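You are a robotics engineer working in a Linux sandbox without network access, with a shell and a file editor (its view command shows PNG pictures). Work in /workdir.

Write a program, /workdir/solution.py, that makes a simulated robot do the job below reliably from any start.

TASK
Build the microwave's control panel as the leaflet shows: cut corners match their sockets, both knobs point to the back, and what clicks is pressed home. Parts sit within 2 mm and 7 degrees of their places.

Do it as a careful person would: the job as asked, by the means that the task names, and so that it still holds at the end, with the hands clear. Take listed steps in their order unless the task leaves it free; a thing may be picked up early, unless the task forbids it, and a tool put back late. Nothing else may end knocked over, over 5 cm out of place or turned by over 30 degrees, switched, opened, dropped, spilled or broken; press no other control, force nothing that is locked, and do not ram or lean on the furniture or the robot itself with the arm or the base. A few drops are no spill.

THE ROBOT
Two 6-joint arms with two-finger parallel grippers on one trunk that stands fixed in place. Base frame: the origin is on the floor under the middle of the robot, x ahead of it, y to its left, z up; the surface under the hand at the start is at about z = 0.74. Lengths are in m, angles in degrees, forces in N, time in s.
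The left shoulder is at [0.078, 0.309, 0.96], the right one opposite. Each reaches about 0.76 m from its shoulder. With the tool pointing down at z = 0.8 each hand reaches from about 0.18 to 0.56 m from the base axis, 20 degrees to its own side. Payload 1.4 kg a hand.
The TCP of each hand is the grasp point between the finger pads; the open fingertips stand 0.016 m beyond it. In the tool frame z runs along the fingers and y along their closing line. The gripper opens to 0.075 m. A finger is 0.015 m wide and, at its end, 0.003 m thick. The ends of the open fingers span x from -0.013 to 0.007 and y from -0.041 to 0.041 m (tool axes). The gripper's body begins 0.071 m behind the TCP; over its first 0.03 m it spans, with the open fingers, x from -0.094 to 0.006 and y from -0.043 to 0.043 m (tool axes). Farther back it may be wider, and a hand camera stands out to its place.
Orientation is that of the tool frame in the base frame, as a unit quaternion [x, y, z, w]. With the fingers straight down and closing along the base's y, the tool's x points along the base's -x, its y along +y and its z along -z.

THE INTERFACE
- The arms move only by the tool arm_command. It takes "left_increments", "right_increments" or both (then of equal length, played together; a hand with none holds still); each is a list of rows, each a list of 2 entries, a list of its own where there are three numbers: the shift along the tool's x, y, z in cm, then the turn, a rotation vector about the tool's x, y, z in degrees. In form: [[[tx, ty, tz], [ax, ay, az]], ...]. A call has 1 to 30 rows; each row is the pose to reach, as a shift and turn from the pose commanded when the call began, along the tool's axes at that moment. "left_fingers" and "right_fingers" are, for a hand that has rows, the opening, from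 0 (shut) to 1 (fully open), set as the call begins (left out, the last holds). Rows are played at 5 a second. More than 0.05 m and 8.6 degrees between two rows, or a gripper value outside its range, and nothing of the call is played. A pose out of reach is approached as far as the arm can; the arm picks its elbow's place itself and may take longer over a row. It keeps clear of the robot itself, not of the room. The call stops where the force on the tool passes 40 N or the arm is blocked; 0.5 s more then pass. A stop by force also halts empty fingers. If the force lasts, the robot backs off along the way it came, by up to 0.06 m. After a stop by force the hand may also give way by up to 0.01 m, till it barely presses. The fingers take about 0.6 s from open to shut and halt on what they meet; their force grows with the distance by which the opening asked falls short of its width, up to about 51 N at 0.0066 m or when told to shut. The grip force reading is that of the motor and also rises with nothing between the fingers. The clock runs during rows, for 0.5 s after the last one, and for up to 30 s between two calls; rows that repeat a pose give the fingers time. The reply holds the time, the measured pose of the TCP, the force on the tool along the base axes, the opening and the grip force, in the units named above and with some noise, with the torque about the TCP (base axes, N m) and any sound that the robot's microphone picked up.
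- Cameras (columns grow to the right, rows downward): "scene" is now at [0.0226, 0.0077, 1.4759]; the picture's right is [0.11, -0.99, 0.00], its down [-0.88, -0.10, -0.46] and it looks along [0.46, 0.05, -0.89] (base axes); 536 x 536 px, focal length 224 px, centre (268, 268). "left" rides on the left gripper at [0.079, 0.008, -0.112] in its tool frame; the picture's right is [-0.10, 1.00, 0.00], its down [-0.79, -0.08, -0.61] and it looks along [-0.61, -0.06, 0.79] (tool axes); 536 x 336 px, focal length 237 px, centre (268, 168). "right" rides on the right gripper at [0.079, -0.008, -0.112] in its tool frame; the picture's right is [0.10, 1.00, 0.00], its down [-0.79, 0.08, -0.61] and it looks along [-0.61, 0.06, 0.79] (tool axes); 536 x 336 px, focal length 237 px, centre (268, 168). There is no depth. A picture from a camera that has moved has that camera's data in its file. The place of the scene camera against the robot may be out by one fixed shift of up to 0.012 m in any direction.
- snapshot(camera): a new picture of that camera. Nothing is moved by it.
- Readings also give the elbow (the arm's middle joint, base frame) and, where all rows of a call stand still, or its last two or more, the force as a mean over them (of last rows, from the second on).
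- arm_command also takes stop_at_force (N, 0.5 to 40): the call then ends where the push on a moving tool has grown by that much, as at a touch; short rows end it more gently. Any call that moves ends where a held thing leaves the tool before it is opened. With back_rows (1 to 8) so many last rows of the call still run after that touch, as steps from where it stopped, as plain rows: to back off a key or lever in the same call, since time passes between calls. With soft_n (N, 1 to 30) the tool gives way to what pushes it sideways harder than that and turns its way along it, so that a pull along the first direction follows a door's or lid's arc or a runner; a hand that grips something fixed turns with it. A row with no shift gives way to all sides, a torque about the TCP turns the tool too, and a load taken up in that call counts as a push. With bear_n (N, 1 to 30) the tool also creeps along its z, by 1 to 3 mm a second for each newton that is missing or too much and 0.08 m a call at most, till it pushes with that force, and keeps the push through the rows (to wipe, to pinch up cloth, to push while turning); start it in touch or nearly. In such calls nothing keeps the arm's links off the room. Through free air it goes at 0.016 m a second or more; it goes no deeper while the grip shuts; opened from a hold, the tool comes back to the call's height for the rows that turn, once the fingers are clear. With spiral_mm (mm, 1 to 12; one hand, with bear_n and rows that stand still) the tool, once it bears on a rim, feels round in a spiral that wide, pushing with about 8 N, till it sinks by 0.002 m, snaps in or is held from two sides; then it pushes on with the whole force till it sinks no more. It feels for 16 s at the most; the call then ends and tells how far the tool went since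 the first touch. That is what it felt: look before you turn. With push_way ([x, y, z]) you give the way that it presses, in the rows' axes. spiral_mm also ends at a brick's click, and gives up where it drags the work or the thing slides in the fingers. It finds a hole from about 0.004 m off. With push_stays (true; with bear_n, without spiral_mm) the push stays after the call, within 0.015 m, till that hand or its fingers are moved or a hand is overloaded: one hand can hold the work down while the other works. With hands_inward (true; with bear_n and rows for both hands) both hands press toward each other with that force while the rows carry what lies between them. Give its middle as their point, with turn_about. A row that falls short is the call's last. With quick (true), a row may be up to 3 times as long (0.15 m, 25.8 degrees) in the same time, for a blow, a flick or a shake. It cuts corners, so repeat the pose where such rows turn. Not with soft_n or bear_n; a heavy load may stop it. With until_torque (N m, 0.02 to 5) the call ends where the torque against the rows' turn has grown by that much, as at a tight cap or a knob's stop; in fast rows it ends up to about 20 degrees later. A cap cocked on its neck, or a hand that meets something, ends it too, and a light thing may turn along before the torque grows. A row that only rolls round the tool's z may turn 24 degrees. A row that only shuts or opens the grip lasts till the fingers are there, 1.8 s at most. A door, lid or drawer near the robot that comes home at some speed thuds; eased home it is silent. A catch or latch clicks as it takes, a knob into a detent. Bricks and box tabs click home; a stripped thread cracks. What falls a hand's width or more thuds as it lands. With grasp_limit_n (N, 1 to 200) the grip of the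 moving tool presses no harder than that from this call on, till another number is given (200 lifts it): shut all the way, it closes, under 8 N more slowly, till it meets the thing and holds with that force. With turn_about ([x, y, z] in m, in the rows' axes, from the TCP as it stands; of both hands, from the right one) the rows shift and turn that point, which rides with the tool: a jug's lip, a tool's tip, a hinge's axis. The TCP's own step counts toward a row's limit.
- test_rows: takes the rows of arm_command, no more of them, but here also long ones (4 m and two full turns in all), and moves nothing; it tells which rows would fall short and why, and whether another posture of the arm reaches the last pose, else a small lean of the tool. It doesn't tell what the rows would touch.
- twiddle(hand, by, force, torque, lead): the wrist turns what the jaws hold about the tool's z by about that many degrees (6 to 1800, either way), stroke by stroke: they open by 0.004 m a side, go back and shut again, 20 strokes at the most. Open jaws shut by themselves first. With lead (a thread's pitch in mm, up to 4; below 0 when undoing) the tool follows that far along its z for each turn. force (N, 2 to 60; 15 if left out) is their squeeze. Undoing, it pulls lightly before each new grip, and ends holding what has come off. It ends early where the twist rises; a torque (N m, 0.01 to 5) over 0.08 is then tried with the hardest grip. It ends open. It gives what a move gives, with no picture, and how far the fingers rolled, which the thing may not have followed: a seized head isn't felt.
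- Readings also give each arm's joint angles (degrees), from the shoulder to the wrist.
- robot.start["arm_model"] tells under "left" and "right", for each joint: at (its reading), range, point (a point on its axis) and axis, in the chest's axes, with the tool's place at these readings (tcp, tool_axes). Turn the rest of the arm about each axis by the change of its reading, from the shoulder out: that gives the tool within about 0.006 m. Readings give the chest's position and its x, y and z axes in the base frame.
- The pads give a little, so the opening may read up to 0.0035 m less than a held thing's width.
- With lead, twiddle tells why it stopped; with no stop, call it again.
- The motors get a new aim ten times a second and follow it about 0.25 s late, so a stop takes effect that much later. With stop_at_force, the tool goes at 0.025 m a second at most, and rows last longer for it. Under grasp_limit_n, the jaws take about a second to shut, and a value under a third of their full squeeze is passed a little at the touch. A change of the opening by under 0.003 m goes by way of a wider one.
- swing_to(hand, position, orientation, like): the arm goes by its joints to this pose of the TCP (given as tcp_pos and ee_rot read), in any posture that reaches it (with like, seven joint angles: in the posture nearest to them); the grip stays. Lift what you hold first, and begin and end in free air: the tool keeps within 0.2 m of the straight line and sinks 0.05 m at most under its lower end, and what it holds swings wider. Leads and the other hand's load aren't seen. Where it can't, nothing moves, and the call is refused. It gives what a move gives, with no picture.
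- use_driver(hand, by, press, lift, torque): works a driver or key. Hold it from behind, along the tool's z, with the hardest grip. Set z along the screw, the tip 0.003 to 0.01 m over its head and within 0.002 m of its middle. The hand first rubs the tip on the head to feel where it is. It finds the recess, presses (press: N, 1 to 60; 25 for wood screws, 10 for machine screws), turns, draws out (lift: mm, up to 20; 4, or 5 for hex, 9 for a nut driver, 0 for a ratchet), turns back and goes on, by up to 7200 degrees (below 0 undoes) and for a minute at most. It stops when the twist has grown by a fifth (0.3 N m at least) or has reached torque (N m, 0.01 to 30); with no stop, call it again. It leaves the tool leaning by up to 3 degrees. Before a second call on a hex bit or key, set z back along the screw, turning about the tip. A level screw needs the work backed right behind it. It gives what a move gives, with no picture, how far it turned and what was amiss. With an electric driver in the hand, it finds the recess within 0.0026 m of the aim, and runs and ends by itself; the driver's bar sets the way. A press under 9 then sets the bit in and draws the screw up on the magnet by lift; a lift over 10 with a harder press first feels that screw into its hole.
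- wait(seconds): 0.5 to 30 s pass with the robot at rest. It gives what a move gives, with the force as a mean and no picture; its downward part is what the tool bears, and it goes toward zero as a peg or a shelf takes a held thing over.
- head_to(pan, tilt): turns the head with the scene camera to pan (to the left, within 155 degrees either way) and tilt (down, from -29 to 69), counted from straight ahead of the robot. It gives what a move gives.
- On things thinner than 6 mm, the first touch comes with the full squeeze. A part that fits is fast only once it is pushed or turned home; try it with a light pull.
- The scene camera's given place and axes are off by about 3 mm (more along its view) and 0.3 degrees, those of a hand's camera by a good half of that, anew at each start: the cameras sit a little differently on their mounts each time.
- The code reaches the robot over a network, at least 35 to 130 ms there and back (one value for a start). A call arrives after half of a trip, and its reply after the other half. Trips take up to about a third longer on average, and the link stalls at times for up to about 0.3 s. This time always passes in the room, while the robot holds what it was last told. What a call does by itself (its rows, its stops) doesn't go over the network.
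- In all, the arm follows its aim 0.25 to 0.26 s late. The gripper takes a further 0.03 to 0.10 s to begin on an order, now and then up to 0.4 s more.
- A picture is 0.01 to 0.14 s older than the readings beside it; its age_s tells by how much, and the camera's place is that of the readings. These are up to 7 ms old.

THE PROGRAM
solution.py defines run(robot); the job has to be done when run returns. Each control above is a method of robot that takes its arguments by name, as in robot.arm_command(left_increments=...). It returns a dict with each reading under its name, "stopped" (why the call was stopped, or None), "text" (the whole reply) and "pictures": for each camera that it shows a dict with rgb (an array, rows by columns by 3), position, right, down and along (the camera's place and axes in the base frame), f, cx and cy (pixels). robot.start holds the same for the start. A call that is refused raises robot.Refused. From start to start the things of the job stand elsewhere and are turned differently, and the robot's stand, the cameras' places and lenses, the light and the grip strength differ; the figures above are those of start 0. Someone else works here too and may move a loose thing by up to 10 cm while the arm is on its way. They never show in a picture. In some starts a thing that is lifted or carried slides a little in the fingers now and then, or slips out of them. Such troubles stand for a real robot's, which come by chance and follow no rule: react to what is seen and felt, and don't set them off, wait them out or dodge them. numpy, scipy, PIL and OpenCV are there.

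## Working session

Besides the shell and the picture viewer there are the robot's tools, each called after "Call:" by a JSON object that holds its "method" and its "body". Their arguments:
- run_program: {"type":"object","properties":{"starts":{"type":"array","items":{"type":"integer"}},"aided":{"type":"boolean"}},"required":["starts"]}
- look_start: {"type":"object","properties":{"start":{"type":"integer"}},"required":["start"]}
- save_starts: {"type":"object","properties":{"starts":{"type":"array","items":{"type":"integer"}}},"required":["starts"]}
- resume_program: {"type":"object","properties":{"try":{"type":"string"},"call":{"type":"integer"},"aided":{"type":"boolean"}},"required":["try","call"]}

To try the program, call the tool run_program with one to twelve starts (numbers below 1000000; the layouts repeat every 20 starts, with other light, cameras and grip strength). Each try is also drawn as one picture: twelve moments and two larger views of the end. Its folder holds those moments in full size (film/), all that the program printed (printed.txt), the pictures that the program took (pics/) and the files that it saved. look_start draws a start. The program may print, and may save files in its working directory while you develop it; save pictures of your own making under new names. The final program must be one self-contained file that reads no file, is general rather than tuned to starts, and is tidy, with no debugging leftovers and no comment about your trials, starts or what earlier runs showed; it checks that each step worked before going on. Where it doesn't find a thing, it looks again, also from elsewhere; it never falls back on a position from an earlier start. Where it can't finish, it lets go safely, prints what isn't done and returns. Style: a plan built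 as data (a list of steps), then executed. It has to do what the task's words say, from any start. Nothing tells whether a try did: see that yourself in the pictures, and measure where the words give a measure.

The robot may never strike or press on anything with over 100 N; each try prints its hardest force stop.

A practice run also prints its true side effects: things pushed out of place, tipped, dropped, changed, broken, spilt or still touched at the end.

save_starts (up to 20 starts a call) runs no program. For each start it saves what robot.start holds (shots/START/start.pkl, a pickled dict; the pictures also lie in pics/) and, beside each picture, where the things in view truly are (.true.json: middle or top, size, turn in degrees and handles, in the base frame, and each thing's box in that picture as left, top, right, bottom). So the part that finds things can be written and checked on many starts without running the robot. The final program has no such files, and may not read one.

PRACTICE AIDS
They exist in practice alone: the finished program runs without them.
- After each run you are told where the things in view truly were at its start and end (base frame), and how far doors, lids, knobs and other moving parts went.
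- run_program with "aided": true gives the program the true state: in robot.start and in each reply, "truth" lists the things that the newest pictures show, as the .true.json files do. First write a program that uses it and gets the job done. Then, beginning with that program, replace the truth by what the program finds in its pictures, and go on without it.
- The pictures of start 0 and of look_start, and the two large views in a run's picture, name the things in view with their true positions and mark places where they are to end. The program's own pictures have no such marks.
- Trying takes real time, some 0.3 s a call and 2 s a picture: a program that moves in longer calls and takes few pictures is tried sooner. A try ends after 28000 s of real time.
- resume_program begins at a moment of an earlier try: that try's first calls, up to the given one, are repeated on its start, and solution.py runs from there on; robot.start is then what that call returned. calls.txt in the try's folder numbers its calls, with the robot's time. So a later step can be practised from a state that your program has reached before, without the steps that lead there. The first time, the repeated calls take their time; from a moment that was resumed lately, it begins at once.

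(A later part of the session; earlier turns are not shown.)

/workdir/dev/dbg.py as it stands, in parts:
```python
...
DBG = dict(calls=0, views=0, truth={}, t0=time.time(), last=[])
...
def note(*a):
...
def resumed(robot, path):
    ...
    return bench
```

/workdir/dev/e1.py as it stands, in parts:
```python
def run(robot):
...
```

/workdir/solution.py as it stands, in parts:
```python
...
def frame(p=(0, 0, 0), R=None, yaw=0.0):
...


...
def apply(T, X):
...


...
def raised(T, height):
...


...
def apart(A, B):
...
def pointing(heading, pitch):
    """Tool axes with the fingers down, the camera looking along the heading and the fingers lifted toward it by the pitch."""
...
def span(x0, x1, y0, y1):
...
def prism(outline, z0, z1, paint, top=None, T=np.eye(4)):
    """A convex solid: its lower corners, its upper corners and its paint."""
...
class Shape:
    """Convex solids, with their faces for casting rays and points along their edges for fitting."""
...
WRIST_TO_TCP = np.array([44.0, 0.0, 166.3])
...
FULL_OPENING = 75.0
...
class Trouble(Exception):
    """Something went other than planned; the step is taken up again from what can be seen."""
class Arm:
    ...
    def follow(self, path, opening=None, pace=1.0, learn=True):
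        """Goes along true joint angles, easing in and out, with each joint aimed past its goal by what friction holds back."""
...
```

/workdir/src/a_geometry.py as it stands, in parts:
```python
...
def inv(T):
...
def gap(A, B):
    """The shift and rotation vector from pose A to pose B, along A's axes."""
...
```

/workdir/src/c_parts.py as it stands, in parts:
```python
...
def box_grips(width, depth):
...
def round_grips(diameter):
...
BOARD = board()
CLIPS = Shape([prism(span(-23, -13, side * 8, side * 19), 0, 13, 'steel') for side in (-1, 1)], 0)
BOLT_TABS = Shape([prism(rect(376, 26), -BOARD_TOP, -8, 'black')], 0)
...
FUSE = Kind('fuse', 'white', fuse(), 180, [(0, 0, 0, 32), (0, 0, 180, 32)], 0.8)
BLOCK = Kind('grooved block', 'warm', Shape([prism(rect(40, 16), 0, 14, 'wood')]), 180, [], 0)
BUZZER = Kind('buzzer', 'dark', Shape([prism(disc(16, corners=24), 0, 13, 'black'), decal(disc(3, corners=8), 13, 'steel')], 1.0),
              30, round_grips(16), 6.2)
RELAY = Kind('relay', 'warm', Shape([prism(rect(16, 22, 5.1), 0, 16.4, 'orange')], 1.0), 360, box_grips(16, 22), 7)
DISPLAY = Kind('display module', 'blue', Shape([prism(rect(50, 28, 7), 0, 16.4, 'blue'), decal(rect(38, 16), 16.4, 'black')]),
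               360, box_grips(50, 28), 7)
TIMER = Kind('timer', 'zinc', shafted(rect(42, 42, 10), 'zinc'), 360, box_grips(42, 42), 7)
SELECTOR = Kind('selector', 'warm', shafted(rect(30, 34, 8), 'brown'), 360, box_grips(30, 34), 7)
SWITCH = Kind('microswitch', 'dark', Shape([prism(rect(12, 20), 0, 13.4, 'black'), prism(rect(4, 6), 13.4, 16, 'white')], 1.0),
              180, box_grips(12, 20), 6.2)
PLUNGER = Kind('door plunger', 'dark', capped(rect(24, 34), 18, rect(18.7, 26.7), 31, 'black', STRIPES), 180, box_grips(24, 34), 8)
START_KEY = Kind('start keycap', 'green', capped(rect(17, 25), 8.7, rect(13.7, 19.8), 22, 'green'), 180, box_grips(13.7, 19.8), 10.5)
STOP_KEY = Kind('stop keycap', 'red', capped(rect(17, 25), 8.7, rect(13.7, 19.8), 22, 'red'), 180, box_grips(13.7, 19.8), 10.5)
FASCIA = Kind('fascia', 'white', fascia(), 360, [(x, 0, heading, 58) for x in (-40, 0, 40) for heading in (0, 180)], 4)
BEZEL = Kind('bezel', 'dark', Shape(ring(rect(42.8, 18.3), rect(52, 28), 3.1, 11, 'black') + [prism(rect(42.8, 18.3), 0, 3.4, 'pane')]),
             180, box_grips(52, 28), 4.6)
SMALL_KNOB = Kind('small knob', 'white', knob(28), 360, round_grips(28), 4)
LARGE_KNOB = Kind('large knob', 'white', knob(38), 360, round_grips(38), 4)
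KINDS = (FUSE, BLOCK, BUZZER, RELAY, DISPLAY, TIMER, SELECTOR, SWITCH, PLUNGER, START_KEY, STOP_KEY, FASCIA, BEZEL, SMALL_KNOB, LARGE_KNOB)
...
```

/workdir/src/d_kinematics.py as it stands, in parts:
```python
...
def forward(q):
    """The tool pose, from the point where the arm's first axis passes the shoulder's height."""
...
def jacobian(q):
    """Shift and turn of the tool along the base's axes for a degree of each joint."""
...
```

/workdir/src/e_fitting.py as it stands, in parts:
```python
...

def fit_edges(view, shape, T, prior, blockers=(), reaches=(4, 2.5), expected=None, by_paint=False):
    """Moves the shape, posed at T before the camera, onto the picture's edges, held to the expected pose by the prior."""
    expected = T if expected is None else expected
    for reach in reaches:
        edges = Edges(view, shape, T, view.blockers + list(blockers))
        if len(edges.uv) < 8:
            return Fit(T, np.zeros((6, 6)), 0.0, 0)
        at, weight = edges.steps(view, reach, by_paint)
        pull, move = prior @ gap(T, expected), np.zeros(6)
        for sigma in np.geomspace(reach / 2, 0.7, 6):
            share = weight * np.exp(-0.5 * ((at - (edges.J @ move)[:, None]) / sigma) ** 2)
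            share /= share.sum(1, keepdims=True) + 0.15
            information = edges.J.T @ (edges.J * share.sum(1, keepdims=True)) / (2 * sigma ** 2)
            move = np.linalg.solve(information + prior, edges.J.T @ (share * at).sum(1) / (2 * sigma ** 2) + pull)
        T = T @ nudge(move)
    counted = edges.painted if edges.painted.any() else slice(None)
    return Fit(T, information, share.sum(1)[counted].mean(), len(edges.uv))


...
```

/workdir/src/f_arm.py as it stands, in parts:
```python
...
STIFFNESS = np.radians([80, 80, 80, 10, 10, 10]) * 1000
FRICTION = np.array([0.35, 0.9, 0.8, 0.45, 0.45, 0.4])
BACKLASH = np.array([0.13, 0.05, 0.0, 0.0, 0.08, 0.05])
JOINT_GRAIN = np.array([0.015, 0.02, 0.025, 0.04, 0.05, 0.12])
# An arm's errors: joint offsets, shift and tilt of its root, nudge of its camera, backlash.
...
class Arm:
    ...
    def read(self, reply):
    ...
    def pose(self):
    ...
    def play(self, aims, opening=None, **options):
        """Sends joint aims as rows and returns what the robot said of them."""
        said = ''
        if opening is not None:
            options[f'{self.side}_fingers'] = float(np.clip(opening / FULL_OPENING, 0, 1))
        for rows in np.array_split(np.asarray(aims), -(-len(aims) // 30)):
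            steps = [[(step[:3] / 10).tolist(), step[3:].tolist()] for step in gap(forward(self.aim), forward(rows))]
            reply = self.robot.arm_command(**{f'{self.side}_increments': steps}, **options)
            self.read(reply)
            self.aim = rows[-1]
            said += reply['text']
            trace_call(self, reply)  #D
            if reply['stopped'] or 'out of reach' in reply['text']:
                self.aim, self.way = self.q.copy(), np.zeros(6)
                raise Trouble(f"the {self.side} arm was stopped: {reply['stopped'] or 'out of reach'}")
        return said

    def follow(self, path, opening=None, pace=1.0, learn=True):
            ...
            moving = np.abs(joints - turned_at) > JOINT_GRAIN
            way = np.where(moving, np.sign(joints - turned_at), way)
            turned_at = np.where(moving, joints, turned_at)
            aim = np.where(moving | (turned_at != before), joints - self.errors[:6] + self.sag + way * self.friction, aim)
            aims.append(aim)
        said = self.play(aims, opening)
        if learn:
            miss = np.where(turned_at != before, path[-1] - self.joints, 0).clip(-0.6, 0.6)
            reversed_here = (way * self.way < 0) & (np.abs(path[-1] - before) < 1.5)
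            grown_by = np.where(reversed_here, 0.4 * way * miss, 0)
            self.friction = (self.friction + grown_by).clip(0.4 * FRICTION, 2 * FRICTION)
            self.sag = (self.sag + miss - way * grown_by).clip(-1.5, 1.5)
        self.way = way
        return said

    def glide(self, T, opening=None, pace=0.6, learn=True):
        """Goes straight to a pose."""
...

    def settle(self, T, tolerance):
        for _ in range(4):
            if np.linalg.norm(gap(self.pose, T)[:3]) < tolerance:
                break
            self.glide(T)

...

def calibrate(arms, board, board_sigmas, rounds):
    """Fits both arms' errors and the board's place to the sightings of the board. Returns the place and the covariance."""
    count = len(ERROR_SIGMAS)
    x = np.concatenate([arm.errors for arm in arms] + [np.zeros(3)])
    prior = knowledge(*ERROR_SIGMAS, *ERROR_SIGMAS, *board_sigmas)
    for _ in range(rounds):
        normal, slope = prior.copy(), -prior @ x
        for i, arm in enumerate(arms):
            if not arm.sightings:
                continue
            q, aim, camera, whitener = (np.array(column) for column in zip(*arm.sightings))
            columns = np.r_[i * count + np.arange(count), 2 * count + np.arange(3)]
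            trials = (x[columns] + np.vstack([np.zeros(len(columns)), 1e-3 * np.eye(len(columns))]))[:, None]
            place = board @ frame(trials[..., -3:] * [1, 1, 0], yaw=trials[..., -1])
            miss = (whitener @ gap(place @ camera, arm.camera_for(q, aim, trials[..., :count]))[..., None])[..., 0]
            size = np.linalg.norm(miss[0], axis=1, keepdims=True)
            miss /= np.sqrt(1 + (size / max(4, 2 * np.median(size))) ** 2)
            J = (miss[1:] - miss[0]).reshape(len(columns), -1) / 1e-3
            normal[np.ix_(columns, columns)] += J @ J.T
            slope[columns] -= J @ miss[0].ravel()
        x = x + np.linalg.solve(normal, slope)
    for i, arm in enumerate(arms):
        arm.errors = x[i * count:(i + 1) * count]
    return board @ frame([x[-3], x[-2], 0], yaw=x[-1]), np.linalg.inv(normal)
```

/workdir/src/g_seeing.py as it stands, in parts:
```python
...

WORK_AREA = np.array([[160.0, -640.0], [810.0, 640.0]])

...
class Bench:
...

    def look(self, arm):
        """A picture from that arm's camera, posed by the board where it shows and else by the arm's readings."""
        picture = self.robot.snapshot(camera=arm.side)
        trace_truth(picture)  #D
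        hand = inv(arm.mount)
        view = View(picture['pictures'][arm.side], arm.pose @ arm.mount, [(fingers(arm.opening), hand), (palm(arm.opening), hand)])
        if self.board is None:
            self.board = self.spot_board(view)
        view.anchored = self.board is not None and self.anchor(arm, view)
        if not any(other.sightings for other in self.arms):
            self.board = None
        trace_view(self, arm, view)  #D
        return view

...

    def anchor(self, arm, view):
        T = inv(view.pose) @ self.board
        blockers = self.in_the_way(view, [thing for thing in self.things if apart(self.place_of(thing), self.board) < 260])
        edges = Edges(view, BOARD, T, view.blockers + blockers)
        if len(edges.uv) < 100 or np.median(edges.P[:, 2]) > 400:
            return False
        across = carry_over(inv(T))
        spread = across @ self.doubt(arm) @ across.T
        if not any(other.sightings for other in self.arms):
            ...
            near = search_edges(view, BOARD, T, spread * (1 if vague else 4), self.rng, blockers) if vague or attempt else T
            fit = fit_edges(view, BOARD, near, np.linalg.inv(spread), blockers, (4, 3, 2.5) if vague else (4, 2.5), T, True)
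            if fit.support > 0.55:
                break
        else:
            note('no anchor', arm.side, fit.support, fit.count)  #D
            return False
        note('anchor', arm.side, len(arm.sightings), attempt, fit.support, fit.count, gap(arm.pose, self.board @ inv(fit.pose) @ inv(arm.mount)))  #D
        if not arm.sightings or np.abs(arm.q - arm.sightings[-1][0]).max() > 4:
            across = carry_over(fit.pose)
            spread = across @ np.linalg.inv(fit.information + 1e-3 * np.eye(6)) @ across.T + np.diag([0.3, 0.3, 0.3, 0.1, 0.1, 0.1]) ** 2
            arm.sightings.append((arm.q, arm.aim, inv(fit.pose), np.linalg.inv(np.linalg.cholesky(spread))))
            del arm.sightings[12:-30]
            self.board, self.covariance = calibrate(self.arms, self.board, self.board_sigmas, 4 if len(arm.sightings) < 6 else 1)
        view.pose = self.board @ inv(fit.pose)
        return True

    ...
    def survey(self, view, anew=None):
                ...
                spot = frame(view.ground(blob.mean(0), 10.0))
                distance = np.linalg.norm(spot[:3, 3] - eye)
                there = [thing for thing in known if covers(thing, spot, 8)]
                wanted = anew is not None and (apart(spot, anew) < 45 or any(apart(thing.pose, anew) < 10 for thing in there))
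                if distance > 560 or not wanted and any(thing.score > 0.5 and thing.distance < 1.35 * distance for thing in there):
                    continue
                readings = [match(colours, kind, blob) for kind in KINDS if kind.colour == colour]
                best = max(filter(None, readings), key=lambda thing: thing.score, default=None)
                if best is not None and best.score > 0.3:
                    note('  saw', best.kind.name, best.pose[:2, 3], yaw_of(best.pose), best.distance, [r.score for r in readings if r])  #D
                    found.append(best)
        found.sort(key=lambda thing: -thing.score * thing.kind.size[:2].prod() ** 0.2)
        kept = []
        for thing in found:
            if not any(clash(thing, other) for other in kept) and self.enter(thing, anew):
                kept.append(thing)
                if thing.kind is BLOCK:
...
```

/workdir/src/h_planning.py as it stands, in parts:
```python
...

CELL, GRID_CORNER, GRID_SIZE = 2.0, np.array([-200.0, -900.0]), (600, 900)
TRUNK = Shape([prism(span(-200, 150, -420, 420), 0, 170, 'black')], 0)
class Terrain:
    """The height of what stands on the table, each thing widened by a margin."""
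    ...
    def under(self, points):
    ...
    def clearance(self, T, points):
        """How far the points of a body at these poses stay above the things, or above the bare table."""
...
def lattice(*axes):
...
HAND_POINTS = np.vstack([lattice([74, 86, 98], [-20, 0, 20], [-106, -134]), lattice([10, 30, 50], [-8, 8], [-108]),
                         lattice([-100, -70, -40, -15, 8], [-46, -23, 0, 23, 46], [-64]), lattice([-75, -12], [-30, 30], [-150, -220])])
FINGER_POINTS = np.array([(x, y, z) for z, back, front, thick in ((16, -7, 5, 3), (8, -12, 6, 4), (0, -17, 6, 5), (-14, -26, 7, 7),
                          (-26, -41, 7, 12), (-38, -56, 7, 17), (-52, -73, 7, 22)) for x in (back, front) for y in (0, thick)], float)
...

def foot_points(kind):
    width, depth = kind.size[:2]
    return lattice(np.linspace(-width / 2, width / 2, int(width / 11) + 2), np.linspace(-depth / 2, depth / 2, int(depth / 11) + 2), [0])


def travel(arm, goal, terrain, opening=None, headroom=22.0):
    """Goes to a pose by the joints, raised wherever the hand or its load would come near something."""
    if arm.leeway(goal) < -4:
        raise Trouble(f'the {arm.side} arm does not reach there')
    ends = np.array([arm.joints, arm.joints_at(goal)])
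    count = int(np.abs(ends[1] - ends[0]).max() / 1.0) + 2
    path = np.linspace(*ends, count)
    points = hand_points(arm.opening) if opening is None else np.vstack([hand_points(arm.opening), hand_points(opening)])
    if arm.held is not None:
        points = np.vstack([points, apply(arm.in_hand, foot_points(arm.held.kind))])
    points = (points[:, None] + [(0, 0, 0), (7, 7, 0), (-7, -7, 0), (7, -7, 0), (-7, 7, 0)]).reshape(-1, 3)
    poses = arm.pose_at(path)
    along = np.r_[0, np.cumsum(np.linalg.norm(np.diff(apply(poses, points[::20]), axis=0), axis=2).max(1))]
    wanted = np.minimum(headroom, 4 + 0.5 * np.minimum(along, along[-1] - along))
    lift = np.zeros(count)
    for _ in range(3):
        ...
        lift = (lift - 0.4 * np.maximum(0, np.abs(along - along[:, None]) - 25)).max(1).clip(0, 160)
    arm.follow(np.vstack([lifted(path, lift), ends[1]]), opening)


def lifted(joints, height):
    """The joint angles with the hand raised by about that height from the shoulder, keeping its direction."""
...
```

```bash
cd /workdir; cut -d' ' -f3- runs/015_start0/log.txt | sed 's/0 / /g'
```

```text
arrived 153.8 lag [-0.29 0.96 -0.75 -0.25 -0.29 -0.47] err [-3.21 2.03 4.04] [29.7 47.8 0.0 67.3 45.2 101.8 30.00] [0.8 0.2 -0.30]
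swing same 154.6 lag [-0.14 1.0 -0.88 -0.1 -0.19 -0.35] err [-3.06 0.95 3.94] [29.8 47.9 0.0 67.3 45.1 101.8 30.00] [-2.9 2.3 -0.50]
swing same 155.4 lag [-0.17 1.06 -0.98 0.01 -0.3 -0.36] err [-3.01 0.87 3.94] [29.8 47.9 0.0 67.3 45.1 101.8 30.00] [-3.3 2.0 -1.10]
swing same 156.2 lag [-0.17 1.03 -0.94 -0.01 -0.3 -0.37] err [-2.92 0.92 3.94] [29.8 47.9 0.0 67.3 45.1 101.8 30.00] [-2.4 2.4 0.30]
j6 0.3 156.9 lag [-0.21 1.02 -0.9 -0.04 -0.31 -0.10] err [-2.72 1.0 4.04] [29.8 47.9 0.0 67.3 45.1 101.8 30.00] [-2.9 1.5 -0.70]
j6 0.3 157.7 lag [-0.17 1.03 -0.94 -0.01 -0.3 -0.37] err [-2.92 0.92 3.94] [29.8 47.9 0.0 67.3 45.1 101.8 30.00] [-2.0 0.5 0.80]
j6 0.3 158.6 lag [-0.17 1.0 -0.88 -0.04 -0.3 -0.06] err [-2.66 0.69 3.94] [29.8 47.9 0.0 67.3 45.1 101.8 30.00] [-1.9 1.6 1.00]
j6 0.3 159.4 lag [-0.17 1.0 -0.88 -0.04 -0.3 -0.36] err [-2.79 0.88 3.94] [29.8 47.9 0.0 67.3 45.1 101.8 30.00] [-2.5 1.2 0.00]
j6 0.3 160.1 lag [-0.17 1.0 -0.88 -0.04 -0.3 -0.06] err [-2.66 0.69 3.94] [29.8 47.9 0.0 67.3 45.1 101.8 30.00] [-2.0 1.4 -0.40]
j6 0.3 160.9 lag [-0.14 0.84 -0.74 -0.07 -0.19 -0.34] err [-2.56 0.89 3.24] [29.8 48.0 0.0 67.2 45.1 101.8 30.00] [-3.5 2.0 0.10]
j6 0.3 161.7 lag [-0.14 0.84 -0.74 -0.07 -0.19 -0.04] err [-2.44 0.7 3.24] [29.8 48.0 0.0 67.2 45.1 101.8 30.00] [-2.9 1.8 0.70]
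j6 0.3 162.5 lag [-0.13 0.83 -0.71 -0.11 -0.19 -0.33] err [-2.51 0.81 3.34] [29.9 48.0 0.0 67.2 45.1 101.8 30.00] [-1.7 2.1 -0.10]
j6 2 163.2 lag [-0.15 0.44 0.05 -0.55 -0.27 0.38] err [-1.04 0.34 3.53] [29.9 48.2 0.0 66.7 45.3 101.8 28.80] [-1.1 0.8 -0.20]
j6 2 164.0 lag [-0.11 0.52 -0.18 -0.32 -0.2 -0.43] err [-1.38 0.65 3.24] [29.9 48.2 0.0 66.8 45.2 101.8 29.90] [1.4 -0.7 0.20]
j6 2 164.8 lag [-0.19 0.42 0.05 -0.52 -0.28 0.35] err [-0.97 0.62 3.33] [29.8 48.2 0.0 66.7 45.2 101.8 28.60] [-0.9 0.7 0.50]
j6 2 165.6 lag [-0.12 0.55 -0.27 -0.22 -0.28 -0.32] err [-1.28 0.47 3.14] [29.9 48.3 0.0 66.7 45.2 101.8 30.10] [-2.2 2.2 -0.50]
j6 2 166.3 lag [-0.19 0.41 0.12 -0.49 -0.2 0.44] err [-0.49 0.78 3.63] [29.8 48.3 0.0 66.6 45.3 101.8 28.80] [-0.8 0.3 0.60]
j6 2 167.1 lag [-0.09 0.35 0.19 -0.55 -0.15 -0.18] err [-0.7 0.46 3.54] [29.9 48.3 0.0 66.6 45.2 101.8 30.10] [-0.4 -0.9 0.20]
j6 2 167.9 lag [-0.1 0.39 0.05 -0.41 -0.2 0.41] err [-0.54 0.06 3.23] [29.9 48.3 0.0 66.6 45.3 101.9 28.80] [-1.6 1.9 0.10]
j6 2 168.7 lag [-0.08 0.47 -0.12 0.03 -0.09 -0.34] err [0.31 0.7 3.44] [29.9 48.3 0.0 66.6 44.9 102.0 30.00] [-2.7 2.0 -0.10]
j6 7 169.5 lag [-0.18 0.54 -0.18 0.05 -0.06 0.59] err [0.53 0.98 3.72] [29.8 48.3 0.0 66.7 44.9 101.9 23.90] [1.2 -1.3 1.20]
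j6 7 170.3 lag [-0.12 0.49 -0.18 0.1 -0.15 -0.61] err [0.25 1.01 3.34] [29.9 48.3 0.0 66.6 44.9 101.9 29.80] [-2.8 1.6 0.50]
j6 7 171.0 lag [-0.04 0.6 -0.36 0.25 0.01 0.58] err [0.64 -0.0 3.52] [30.0 48.2 0.0 66.7 44.9 102.0 24.00] [3.3 -2.3 -0.20]
j6 7 171.8 lag [-0.06 0.41 0.02 -0.07 -0.05 -0.68] err [0.35 0.84 3.54] [29.9 48.3 0.0 66.7 44.9 102.0 29.70] [0.2 -0.4 1.50]
j6 7 172.6 lag [-0.1 0.57 -0.6 0.42 -0.04 0.66] err [0.08 0.37 2.12] [29.9 48.2 0.0 67.1 44.6 102.0 24.00] [2.0 -1.6 0.50]
j6 7 173.4 lag [-0.05 0.42 -0.32 0.12 -0.04 -0.30] err [-0.39 0.53 2.04] [30.0 48.3 0.0 67.0 44.7 102.0 30.00] [-2.0 1.4 0.90]
j6 7 174.2 lag [-0.05 0.37 -0.28 0.07 -0.06 0.50] err [-0.26 -0.05 1.72] [30.0 48.3 0.0 66.9 44.8 102.1 23.90] [-4.7 2.0 -0.90]
j6 7 174.9 lag [-0.2 0.39 -0.17 -0.24 -0.11 -0.42] err [-1.31 1.73 2.24] [29.8 48.3 0.0 66.9 45.0 102.0 30.00] [1.1 -0.4 -0.70]
swing same 175.7 lag [-0.1 0.47 -0.32 0.08 -0.05 -0.35] err [-0.5 0.92 2.44] [29.9 48.3 0.0 66.9 44.8 102.0 30.00] [0.4 0.1 -0.60]
swing 176.5 lag [-0.21 -1.39 -0.31 -0.79 -0.32 -0.52] err [-7.24 1.37 -15.10] [30.8 48.2 0.0 64.8 43.8 103.8 31.90] [0.7 -1.7 -1.90]
swing 177.3 lag [0.39 0.51 0.66 0.42 0.19 0.18] err [6.21 -3.02 8.24] [30.4 48.1 0.0 66.1 44.4 102.3 30.60] [-3.5 1.3 1.30]
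swing 178.1 lag [-0.35 -1.3 -0.39 -1.01 -0.42 -0.25] err [-8.28 2.17 -15.00] [30.7 48.0 0.0 65.1 43.8 103.6 32.10] [-3.2 1.9 -0.90]
swing 178.9 lag [0.25 0.61 1.08 0.06 0.14 0.27] err [6.98 -2.0 10.94] [30.3 48.0 0.0 65.7 44.7 102.2 30.60] [2.6 -2.4 0.90]
swing 179.7 lag [-0.37 -1.12 -1.19 -0.32 -0.54 -0.37] err [-9.03 2.07 -17.00] [30.7 47.9 0.0 65.7 43.3 103.6 31.90] [-0.1 0.6 -2.00]
swing 180.5 lag [0.34 0.73 0.67 0.17 0.45 0.20] err [5.63 -1.86 10.04] [30.4 48.0 0.0 66.0 44.7 102.5 30.60] [2.7 -2.9 1.60]
swing 181.2 lag [-0.32 -1.23 -0.31 -1.08 -0.33 -0.13] err [-8.0 2.09 -14.00] [30.7 47.9 0.0 65.0 43.9 103.8 32.20] [0.3 0.9 -1.90]
swing 182.1 lag [0.43 0.78 0.72 0.11 0.38 0.30] err [5.8 -2.91 10.64] [30.4 47.9 0.0 65.9 44.7 102.4 30.70] [-3.9 0.6 -0.20]
swing 182.9 lag [-0.26 -1.02 -0.91 -0.56 -0.54 -0.28] err [-8.42 1.02 -14.90] [30.7 47.8 0.0 65.4 43.5 103.5 32.10] [-0.3 0.6 -2.60]
swing 183.7 lag [0.35 0.81 0.92 0.39 0.24 0.20] err [7.92 -2.6 12.14] [30.4 47.9 0.0 65.7 44.5 102.4 30.60] [-0.1 0.1 1.20]
rows 185.0 lag [-0.24 -0.88 -0.86 -0.14 -0.61 -0.44] err [-6.29 0.77 -13.00] [30.8 47.6 0.0 65.5 42.9 103.5 31.80] [2.0 -1.4 -0.80]
rows 186.4 lag [0.13 0.76 0.92 -0.18 0.13 0.41] err [5.48 -1.03 11.14] [30.2 48.0 0.0 65.7 45.0 102.3 30.70] [-2.3 1.0 0.10]
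rows 187.8 lag [-0.19 -1.13 -0.54 -0.69 -0.33 -0.39] err [-7.39 1.04 -13.90] [30.8 47.9 0.0 65.1 43.6 103.7 32.00] [0.8 0.6 -1.20]
rows 189.2 lag [0.26 0.81 0.57 0.4 0.58 0.31] err [6.28 -0.79 10.44] [30.3 47.9 0.0 66.1 44.4 102.6 30.70] [1.5 -1.6 1.10]
rows 190.5 lag [-0.19 -0.96 -0.67 -0.62 -0.5 -0.25] err [-7.39 0.46 -13.10] [30.9 47.8 0.0 65.2 43.5 103.7 32.10] [-3.1 2.6 -1.20]
rows 191.9 lag [0.42 0.89 0.45 0.47 0.54 0.47] err [6.21 -2.44 10.54] [30.4 47.8 0.0 66.2 44.4 102.6 30.80] [-0.1 -0.9 1.50]
rows 193.3 lag [-0.08 -0.85 -0.5 -0.42 -0.14 -0.15] err [-5.51 0.41 -10.90] [30.9 47.6 0.0 65.1 43.3 103.9 32.20] [3.8 -2.1 -0.60]
rows 194.7 lag [0.25 1.16 0.0 0.77 0.33 0.57] err [5.75 -1.68 10.74] [30.3 47.7 0.0 66.4 44.3 102.4 30.90] [-0.2 0.2 1.40]
rows 196.0 lag [-0.14 -0.83 -0.71 -0.45 -0.22 -0.40] err [-6.71 0.86 -11.90] [30.9 47.6 0.0 65.3 43.3 103.8 32.00] [-3.8 2.6 -1.90]
rows 197.4 lag [0.29 0.85 0.49 0.49 0.23 0.40] err [6.37 -2.13 10.34] [30.3 47.9 0.0 66.1 44.4 102.4 30.80] [-0.8 0.1 1.10]
swing j4 198.2 lag [0.31 0.8 0.59 0.28 0.34 0.41] err [5.9 -2.04 10.26] [30.3 47.9 0.0 66.1 44.4 102.4 30.80] [0.7 0.8 1.20]
swing j4 199.0 lag [0.32 0.65 0.57 0.03 0.43 0.44] err [4.49 -1.93 8.68] [30.3 48.1 0.0 66.0 44.7 102.4 30.80] [-0.9 0.2 0.80]
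swing j4 199.8 lag [0.26 0.45 0.37 0.08 0.39 0.41] err [3.32 -1.45 6.00] [30.3 48.4 0.0 66.0 44.7 102.4 30.80] [-3.6 1.3 0.60]
swing j4 200.6 lag [0.23 0.4 0.47 -0.18 0.31 0.40] err [2.62 -1.38 5.81] [30.3 48.4 0.0 66.0 44.8 102.4 30.80] [-2.7 1.1 0.10]
swing j4 201.3 lag [0.15 0.47 -0.32 0.53 0.15 0.11] err [1.64 -1.01 2.93] [30.2 48.3 0.0 66.8 44.0 102.2 30.50] [2.1 -1.5 0.40]
swing j4 202.1 lag [0.23 0.38 -0.16 0.14 0.32 0.18] err [0.66 -1.23 2.65] [30.2 48.4 0.0 66.7 44.2 102.3 30.50] [-2.8 1.8 0.10]
swing j4 202.9 lag [0.14 0.34 -0.02 -0.08 0.13 0.13] err [0.31 -0.96 2.76] [30.1 48.4 0.0 66.7 44.2 102.2 30.50] [-2.9 0.6 -1.00]
swing j4 203.7 lag [0.14 0.33 -0.03 -0.16 0.13 0.13] err [-0.11 -0.96 2.58] [30.2 48.4 0.0 66.7 44.2 102.2 30.50] [-2.0 1.6 -0.50]
swing j4 204.5 lag [0.19 0.39 -0.17 0.05 0.18 0.26] err [0.26 -1.31 2.59] [30.2 48.3 0.0 66.7 44.0 102.2 30.50] [-0.2 0.3 0.00]
swing j4 205.3 lag [0.18 0.41 -0.2 -0.04 0.18 0.25] err [-0.21 -1.23 2.50] [30.2 48.3 0.0 66.8 44.0 102.2 30.50] [0.3 0.5 1.10]
swing j4 206.1 lag [0.2 0.4 -0.2 -0.13 0.19 0.28] err [-0.61 -1.45 2.32] [30.2 48.4 0.0 66.7 44.0 102.2 30.50] [-3.5 0.7 0.50]
swing j4 206.9 lag [0.2 0.37 -0.16 -0.25 0.19 0.27] err [-0.94 -1.4 2.23] [30.2 48.4 0.0 66.7 44.0 102.2 30.50] [-1.4 1.0 -0.20]
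swing j4 207.6 lag [0.18 0.37 -0.13 -0.37 0.18 0.25] err [-1.32 -1.27 2.24] [30.2 48.4 0.0 66.7 44.0 102.2 30.50] [-2.1 1.4 0.10]
swing j4 208.4 lag [0.18 0.37 -0.13 -0.47 0.18 0.25] err [-1.74 -1.27 2.15] [30.2 48.4 0.0 66.7 44.0 102.2 30.50] [-2.2 1.2 0.40]
swing j4 209.2 lag [0.17 0.35 -0.09 -0.58 0.18 0.25] err [-2.07 -1.22 2.06] [30.2 48.4 0.0 66.7 44.0 102.2 30.50] [-3.2 1.0 -0.30]
swing j4 210.0 lag [0.22 0.21 0.34 -0.64 0.1 0.15] err [-0.43 -1.76 3.07] [30.2 48.6 0.0 66.2 44.0 102.2 30.50] [-0.3 0.3 -0.50]
swing j4 210.8 lag [0.19 0.23 0.3 -0.68 0.26 0.21] err [-0.75 -1.13 2.97] [30.2 48.5 0.0 66.2 43.9 102.2 30.50] [-1.2 -0.3 0.60]
swing j4 211.6 lag [0.19 0.22 0.29 -0.76 0.26 0.21] err [-1.17 -1.13 2.78] [30.2 48.5 0.0 66.2 43.9 102.2 30.50] [-0.1 -0.1 0.00]
swing j4 212.3 lag [0.18 0.21 0.3 -0.87 0.26 0.20] err [-1.55 -1.0 2.69] [30.2 48.6 0.0 66.2 43.9 102.2 30.50] [-2.1 1.5 0.50]
swing j4 213.1 lag [0.19 0.3 -0.36 0.35 0.16 0.15] err [0.34 -1.39 1.09] [30.2 48.5 0.0 66.8 42.7 102.2 30.50] [0.9 -0.5 0.20]
swing j4 213.9 lag [0.13 0.18 -0.17 0.08 0.1 0.23] err [-0.05 -1.03 0.80] [30.1 48.5 0.0 66.8 42.7 102.2 30.50] [0.2 -0.8 0.10]
swing j4 214.7 lag [0.12 0.2 -0.2 -0.01 0.1 0.22] err [-0.52 -0.95 0.70] [30.1 48.5 0.0 66.8 42.7 102.2 30.50] [0.1 -0.6 0.10]
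swing j4 215.4 lag [0.15 0.19 -0.19 -0.12 0.11 0.24] err [-0.92 -1.17 0.61] [30.1 48.5 0.0 66.8 42.7 102.2 30.50] [0.0 0.4 -0.40]
swing j4 216.2 lag [0.14 0.17 -0.15 -0.23 0.1 0.24] err [-1.25 -1.12 0.51] [30.1 48.5 0.0 66.8 42.7 102.2 30.50] [-1.2 -0.3 -0.60]
```

```bash
cd /workdir
python3 - <<'E'
import re
s=open('src/f_arm.py').read()
s=s.replace("FRICTION = np.array([0.35, 0.9, 0.8, 0.45, 0.45, 0.4])","FRICTION = np.array([0.27, 0.9, 0.65, 0.4, 0.35, 0.36])")
s=s.replace("JOINT_GRAIN = np.array([0.015, 0.02, 0.025, 0.04, 0.05, 0.12])","JOINT_GRAIN = np.array([0.03, 0.06, 0.1, 0.12, 0.1, 0.25])")
s=s.replace("""            reversed_here = (way * self.way < 0) & (np.abs(path[-1] - before) < 1.5)
            grown_by = np.where(reversed_here, 0.4 * way * miss, 0)
            self.friction = (self.friction + grown_by).clip(0.4 * FRICTION, 2 * FRICTION)
            self.sag = (self.sag + miss - way * grown_by).clip(-1.5, 1.5)
""","""            self.friction = (self.friction + 0.06 * way * miss).clip(0.4 * FRICTION, 2 * FRICTION)
            self.sag = (self.sag + 0.3 * miss).clip(-3, 3)
""")
old=s[s.index("    def settle(self"):s.index("def calibrate(")]
new='''    def settle(self, T, sideways, upward):
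        for _ in range(5):
            miss = self.pose[:3, 3] - T[:3, 3]
            note('  settle', miss)  #D
            if np.hypot(*miss[:2]) < sideways and abs(miss[2]) < upward:
                break
            self.glide(T)

    def grip(self, opening, **options):
        return self.play([self.aim] * 4, opening, **options)

    def allows(self, path):
        """Whether the robot would go along these joint angles without meeting itself."""
        steps = gap(forward(self.aim), forward(path - self.errors[:6]))
        try:
            text = self.robot.test_rows(**{f'{self.side}_increments': as_rows(steps)})['text']
        except self.robot.Refused:
            return False
        DBG['calls'] += 1  #D
        if 'short' in text: note('  test', text)  #D
        return 'short' not in text

    def rest(self):
        """Takes the place where the tool is as its aim, so that it pushes on nothing."""
        tool = self.root @ forward(self.q)
        self.aim, self.way = self.q.copy(), np.zeros(6)
        try:
            self.read(self.robot.swing_to(hand=self.side, position=(tool[:3, 3] / 1000).tolist(), like=list(self.reply[f'{self.side}_joint angles']),
                                          orientation=Rotation.from_matrix(tool[:3, :3]).as_quat().tolist()))
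            DBG['calls'] += 1  #D
        except self.robot.Refused as refusal:
            note('  no swing', str(refusal))  #D
            pass

    def bear(self, force, at, rows=4):
        """Presses straight down with that force at a world point, from where the tool is now."""
        push = np.array([0, 0, -force])
        J = jacobian(self.joints)
        torque = J[:3].T @ push + np.radians(J[3:].T @ np.cross(at - self.pose[:3, 3], push))
        self.way = np.where(np.abs(torque) > 0.1, np.sign(torque), 0)
        aim = self.joints - self.errors[:6] + self.sag + np.degrees(torque) / STIFFNESS
        return self.play(np.linspace(self.aim, aim, rows + 1)[1:])


def as_rows(steps):
    return [[(step[:3] / 10).tolist(), step[3:].tolist()] for step in steps]


'''
s=s.replace(old,new)
s=s.replace("""            steps = [[(step[:3] / 10).tolist(), step[3:].tolist()] for step in gap(forward(self.aim), forward(rows))]
            reply = self.robot.arm_command(**{f'{self.side}_increments': steps}, **options)""","""            reply = self.robot.arm_command(**{f'{self.side}_increments': as_rows(gap(forward(self.aim), forward(rows)))}, **options)""")
open('src/f_arm.py','w').write(s)

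s=open('src/e_fitting.py').read()
s=s.replace("expected=None, by_paint=False):","expected=None, by_paint=False, bias=np.zeros((6, 6))):")
s=s.replace("""            move = np.linalg.solve(information + prior, edges.J.T @ (share * at).sum(1) / (2 * sigma ** 2) + pull)""",
"""            soften = np.linalg.inv(np.eye(6) + information @ bias)
            information = soften @ information
            move = np.linalg.solve(information + prior, soften @ edges.J.T @ (share * at).sum(1) / (2 * sigma ** 2) + pull)""")
open('src/e_fitting.py','w').write(s)

s=open('src/c_parts.py').read()
s=s.replace("30, round_grips(16), 6.2)","30, round_grips(16), 6.5)").replace("box_grips(12, 20), 6.2)","box_grips(12, 20), 6.5)").replace("19.8), 10.5)","19.8), 12)")
s=s.replace("22), 7)","22), 7.5)").replace("28), 7)","28), 7.5)").replace("42), 7)","42), 7.5)").replace("34), 7)","34), 7.5)").replace("28), 4.6)","28), 4.8)").replace("round_grips(28), 4)","round_grips(28), 5)").replace("round_grips(38), 4)","round_grips(38), 5)")
open('src/c_parts.py','w').write(s)
E
grep -n "test_rows" -c runs/011_start0/calls.txt; wc -l runs/011_start0/calls.txt; sed -n '68,75p' runs/011_start0/calls.txt
```

```text
4
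196 runs/011_start0/calls.txt
68 143.0 s arm_command
69 143.1 s snapshot
70 149.3 s arm_command
71 149.4 s test_rows
72 149.4 s test_rows
73 153.9 s arm_command
74 155.2 s arm_command
75 156.3 s arm_command
```

```bash
cd /workdir; python3 - <<'E'
s=open('src/h_planning.py').read()
s=s.replace("CELL, GRID_CORNER, GRID_SIZE = 2.0, np.array([-200.0, -900.0]), (600, 900)","CELL, GRID_CORNER, GRID_SIZE = 1.0, np.array([0.0, -800.0]), (900, 1600)")
old=s[s.index("FINGER_POINTS = "):s.index("def foot_points")]
s=s.replace(old,'''FINGER_POINTS = np.array([(x, y, z) for z, back, front, thick in ((16, -7, 5, 3.3), (8, -12, 5.5, 4.3), (0, -17, 6, 5.3), (-14, -26, 7, 7),
                          (-26, -41, 7, 12), (-38, -56, 7, 17), (-52, -73, 7, 22))
                          for x in (back, (back + front) / 2, front) for y in (0, thick)], float)
PAD = np.array([(x, 0, z) for z in range(16, 0, -1) for x in np.linspace(-7 - 0.62 * (16 - z), 4.6, 12)])


def finger_points(opening):
    half = FINGER_POINTS + [0, opening / 2, 0]
    return np.vstack([half, half * [1, -1, 1]])


def hand_points(opening):
    return np.vstack([HAND_POINTS, finger_points(opening)])


''')
s=s.replace("""    arm.follow(np.vstack([lifted(path, lift), ends[1]]), opening)
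""","""    path = np.vstack([lifted(path, lift), ends[1]])
    if not arm.allows(path[np.linspace(0, count, 9).astype(int)[1:]]):
        raise Trouble(f'the {arm.side} arm has no clear way there')
    arm.follow(path, opening)
""")
open('src/h_planning.py','w').write(s)
s=open('src/c_parts.py').read()
s=s.replace("CLIPS = Shape([prism(span(-23, -13, side * 8, side * 19), 0, 13, 'steel') for side in (-1, 1)], 0)",
"CLIPS = Shape([prism(span(-22.5, -13.5, side * y0, side * y1), 0, top, 'steel')\n               for side in (-1, 1) for y0, y1, top in ((9, 15, 12.5), (16.5, 18.5, 7))], 0)")
open('src/c_parts.py','w').write(s)
s=open('src/g_seeing.py').read()
s=s.replace("def look(self, arm):","def look(self, arm, anchor=True, learn=True):")
s=s.replace("view.anchored = self.board is not None and self.anchor(arm, view)","view.anchored = anchor and self.board is not None and self.anchor(arm, view, learn)\n        view.to_arm = arm.pose @ arm.mount @ inv(view.pose)")
s=s.replace("def anchor(self, arm, view):","def anchor(self, arm, view, learn):")
s=s.replace("if not arm.sightings or np.abs(arm.q - arm.sightings[-1][0]).max() > 4:","if learn and (not arm.sightings or np.abs(arm.q - arm.sightings[-1][0]).max() > 6):")
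s=s.replace("if best is not None and best.score > 0.3:","if best is not None and best.score > 0.42:")
s=s.replace("WORK_AREA = np.array([[160.0, -640.0], [810.0, 640.0]])","WORK_AREA = np.array([[175.0, -640.0], [815.0, 640.0]])")
open('src/g_seeing.py','w').write(s)
E
cat > src/i_routes.py <<'E'
# ---------------------------------------------------------------- choosing grips and places to change grip

PITCHES = (-20, -6, 8, 16, 23, 30, 37, 43, 48, 53)
SPOTS = lattice(np.arange(250, 680, 40), np.arange(-440, 441, 40), [0])
HOP = 1.0


def grasp(kind, grip, pitch):
    """The tool pose, in the part's frame, with the pads about the grip's point and the fingertips at their height."""
    R = pointing(grip[2], pitch)
    pad = PAD @ R.T
    lowest = pad[:, 2].min()
    middle = pad[pad[:, 2] < lowest + 6].mean(0)
    return frame([grip[0] - middle[0], grip[1] - middle[1], kind.tip - lowest], R)


def strain(arm, T, opening, terrain):
    """What it costs to have the hand at these poses; infinite where it is out of reach or would touch something."""
    cost = np.full(len(T), np.inf)
    index = np.flatnonzero(arm.leeway(T) > 3)
    T = T[index]
    leeway = np.minimum(arm.leeway(T), arm.leeway(raised(T, 30)) + 3)
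    body = terrain.clearance(T, HAND_POINTS)
    pitch = np.degrees(np.arcsin(-T[:, 2, 0]))
    cramped = np.maximum(0, 230 - apart(T @ frame(-WRIST_TO_TCP), arm.root)) / 100
    clear = (leeway > 3) & (body > 3) & (terrain.clearance(T, finger_points(opening)) > 0)
    cost[index[clear]] = (((pitch - 19) / 42) ** 2 + np.maximum(0, 1 - leeway / 18) + np.maximum(0, 1 - body / 20) + cramped)[clear]
    return cost


@dataclass(eq=False)
class Hold:
    """A way to hold a part: the arm, the tool's pose in the part's frame, the width gripped and the cost of going on from there."""
    arm: Arm
    tool: np.ndarray
    width: float
    onward: float = np.inf


class Routes:
    """The cheapest ways to bring a part to one of its seats, setting it down on the table to change grip where that helps."""

    def __init__(self, bench, kind, seats, others):
        self.kind, self.seats = kind, seats
        self.table, self.sockets, self.room = (Terrain(bench.board, others, margin) for margin in (3.0, 0.5, 16.0))
        self.holds = [Hold(arm, grasp(kind, grip, pitch), grip[3]) for arm in bench.arms for grip in kind.grips for pitch in PITCHES]
        for hold in self.holds:
            hold.onward = self.seating(hold).min()
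        self.spots, self.from_spot = np.zeros((0, 4, 4)), np.zeros(0)

    def seating(self, hold):
        return 1.5 * strain(hold.arm, self.seats @ hold.tool, hold.width + 2.5, self.sockets)

    def staging(self, hold, table):
        return strain(hold.arm, self.spots @ hold.tool, min(hold.width + 18, FULL_OPENING), table)

    def free(self, spots, room):
        feet = apply(spots, foot_points(self.kind))
        return ((room.under(feet) == 0) & (feet[..., 0] > 215) & (feet[..., 0] < 710) & (np.abs(feet[..., 1]) < 520)).all(1)

    def widen(self):
        """Adds the ways that lead over the table."""
        if len(self.spots) or self.kind is FUSE:
            return
        spots = frame(SPOTS[:, None], yaw=np.arange(0, self.kind.period, 30)).reshape(-1, 4, 4)
        self.spots = spots[self.free(spots, self.room)]
        costs = np.array([self.staging(hold, self.table) for hold in self.holds])
        onward = np.array([hold.onward for hold in self.holds])
        for _ in range(4):
            self.from_spot = (costs + onward[:, None]).min(0) + HOP
            onward = np.minimum(onward, (costs + self.from_spot).min(1, initial=np.inf))
        for hold, cost in zip(self.holds, onward):
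            hold.onward = cost

    def picks(self, pose, table=None):
        """Ways to take the part up, the best first: cost, hold and opening. Fingers set askew turn the part as they shut."""
        found = []
        skews = np.array([0.0] if self.kind in (FUSE, FASCIA) or len(self.kind.grips) > 6 else [0, -10, 10, -20, 20, -32, 32])
        for hold in self.holds:
            for room, price in ((20, 0), (14, 0.3), (9, 0.8)) if np.isfinite(hold.onward) else ():
                openings = np.minimum(hold.width + room + 0.3 * np.abs(skews), FULL_OPENING)
                for skew, opening in zip(skews, openings):
                    tool = frame(yaw=skew) @ hold.tool
                    if hold.arm.leeway(pose @ tool) > 3:
                        cost = strain(hold.arm, (pose @ tool)[None], opening, table or self.table)[0] + price + (abs(skew) / 9) ** 1.3
                        found.append((cost + hold.onward, Hold(hold.arm, tool, hold.width), opening))
        found = sorted((entry for entry in found if np.isfinite(entry[0])), key=lambda entry: entry[0])
        if not len(self.spots) and self.kind is not FUSE and (not found or found[0][0] > HOP + 0.3):
            self.widen()
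            return self.picks(pose, table) if len(self.spots) else found
        return found

    def puts(self, hold, origin, seat=True, now=None):
        """Where to take the held part, the best first: cost, pose and whether that is a seat. `now` stands for today's table."""
        found = [(cost, pose, True) for cost, pose in zip(self.seating(hold), self.seats) if seat and np.isfinite(cost)]
        if not found or min(entry[0] for entry in found) > HOP + 0.6:
            self.widen()
        if len(self.spots):
            now = now or self
            costs = self.staging(hold, now.table) + self.from_spot + apart(self.spots, origin) / 1500
            costs[~self.free(self.spots, now.room)] = np.inf
            found += [(costs[i], self.spots[i], False) for i in np.argsort(costs)[:12] if np.isfinite(costs[i])]
        return sorted(found, key=lambda entry: entry[0])


E
cat > dev/plansim.py <<'E'
import sys,pickle,json,glob,time
sys.path.insert(0,'/workdir')
from solution import *
class R: pass
NAMES={'power selector':SELECTOR,'clockwork timer':TIMER,'stop keycap':STOP_KEY,'start keycap':START_KEY,'door plunger':PLUNGER,'display module':DISPLAY,'relay':RELAY,'buzzer':BUZZER,'line fuse':FUSE,'microswitch':SWITCH,'fascia':FASCIA,'display bezel':BEZEL,'small knob':SMALL_KNOB,'large knob':LARGE_KNOB,'grooved block':BLOCK}
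def layout(s):
    d={}
    for f in glob.glob(f'/workdir/shots/{s}/pics/*.true.json'):
        j=json.load(open(f))
        for t in (j if isinstance(j,list) else j.get('things',[])): d[(t['name'],round(t['centre'][0],2),round(t['centre'][1],2))]=t
    return list(d.values())
E
python3 - <<'E'
import sys; sys.path.insert(0,'/workdir/dev')
import json,glob,pickle
for s in range(20):
    names=set()
    for f in glob.glob(f'/workdir/shots/{s}/pics/*.true.json'):
        for t in json.load(open(f)): names.add(t['name'])
    if s<2: print(names)
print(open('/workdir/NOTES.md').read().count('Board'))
E
grep -rn "board" dev/e1.py | head; ls shots/0 shots/0/pics
```

```text
shots/0:
pics
start.pkl

shots/0/pics:
000_left.json
000_left.png
000_left.true.json
000_right.json
000_right.png
000_right.true.json
000_scene.json
000_scene.png
000_scene.true.jsonTraceback (most recent call last):
  File "<stdin>", line 6, in <module>
TypeError: string indices must be integers, not 'str'
```

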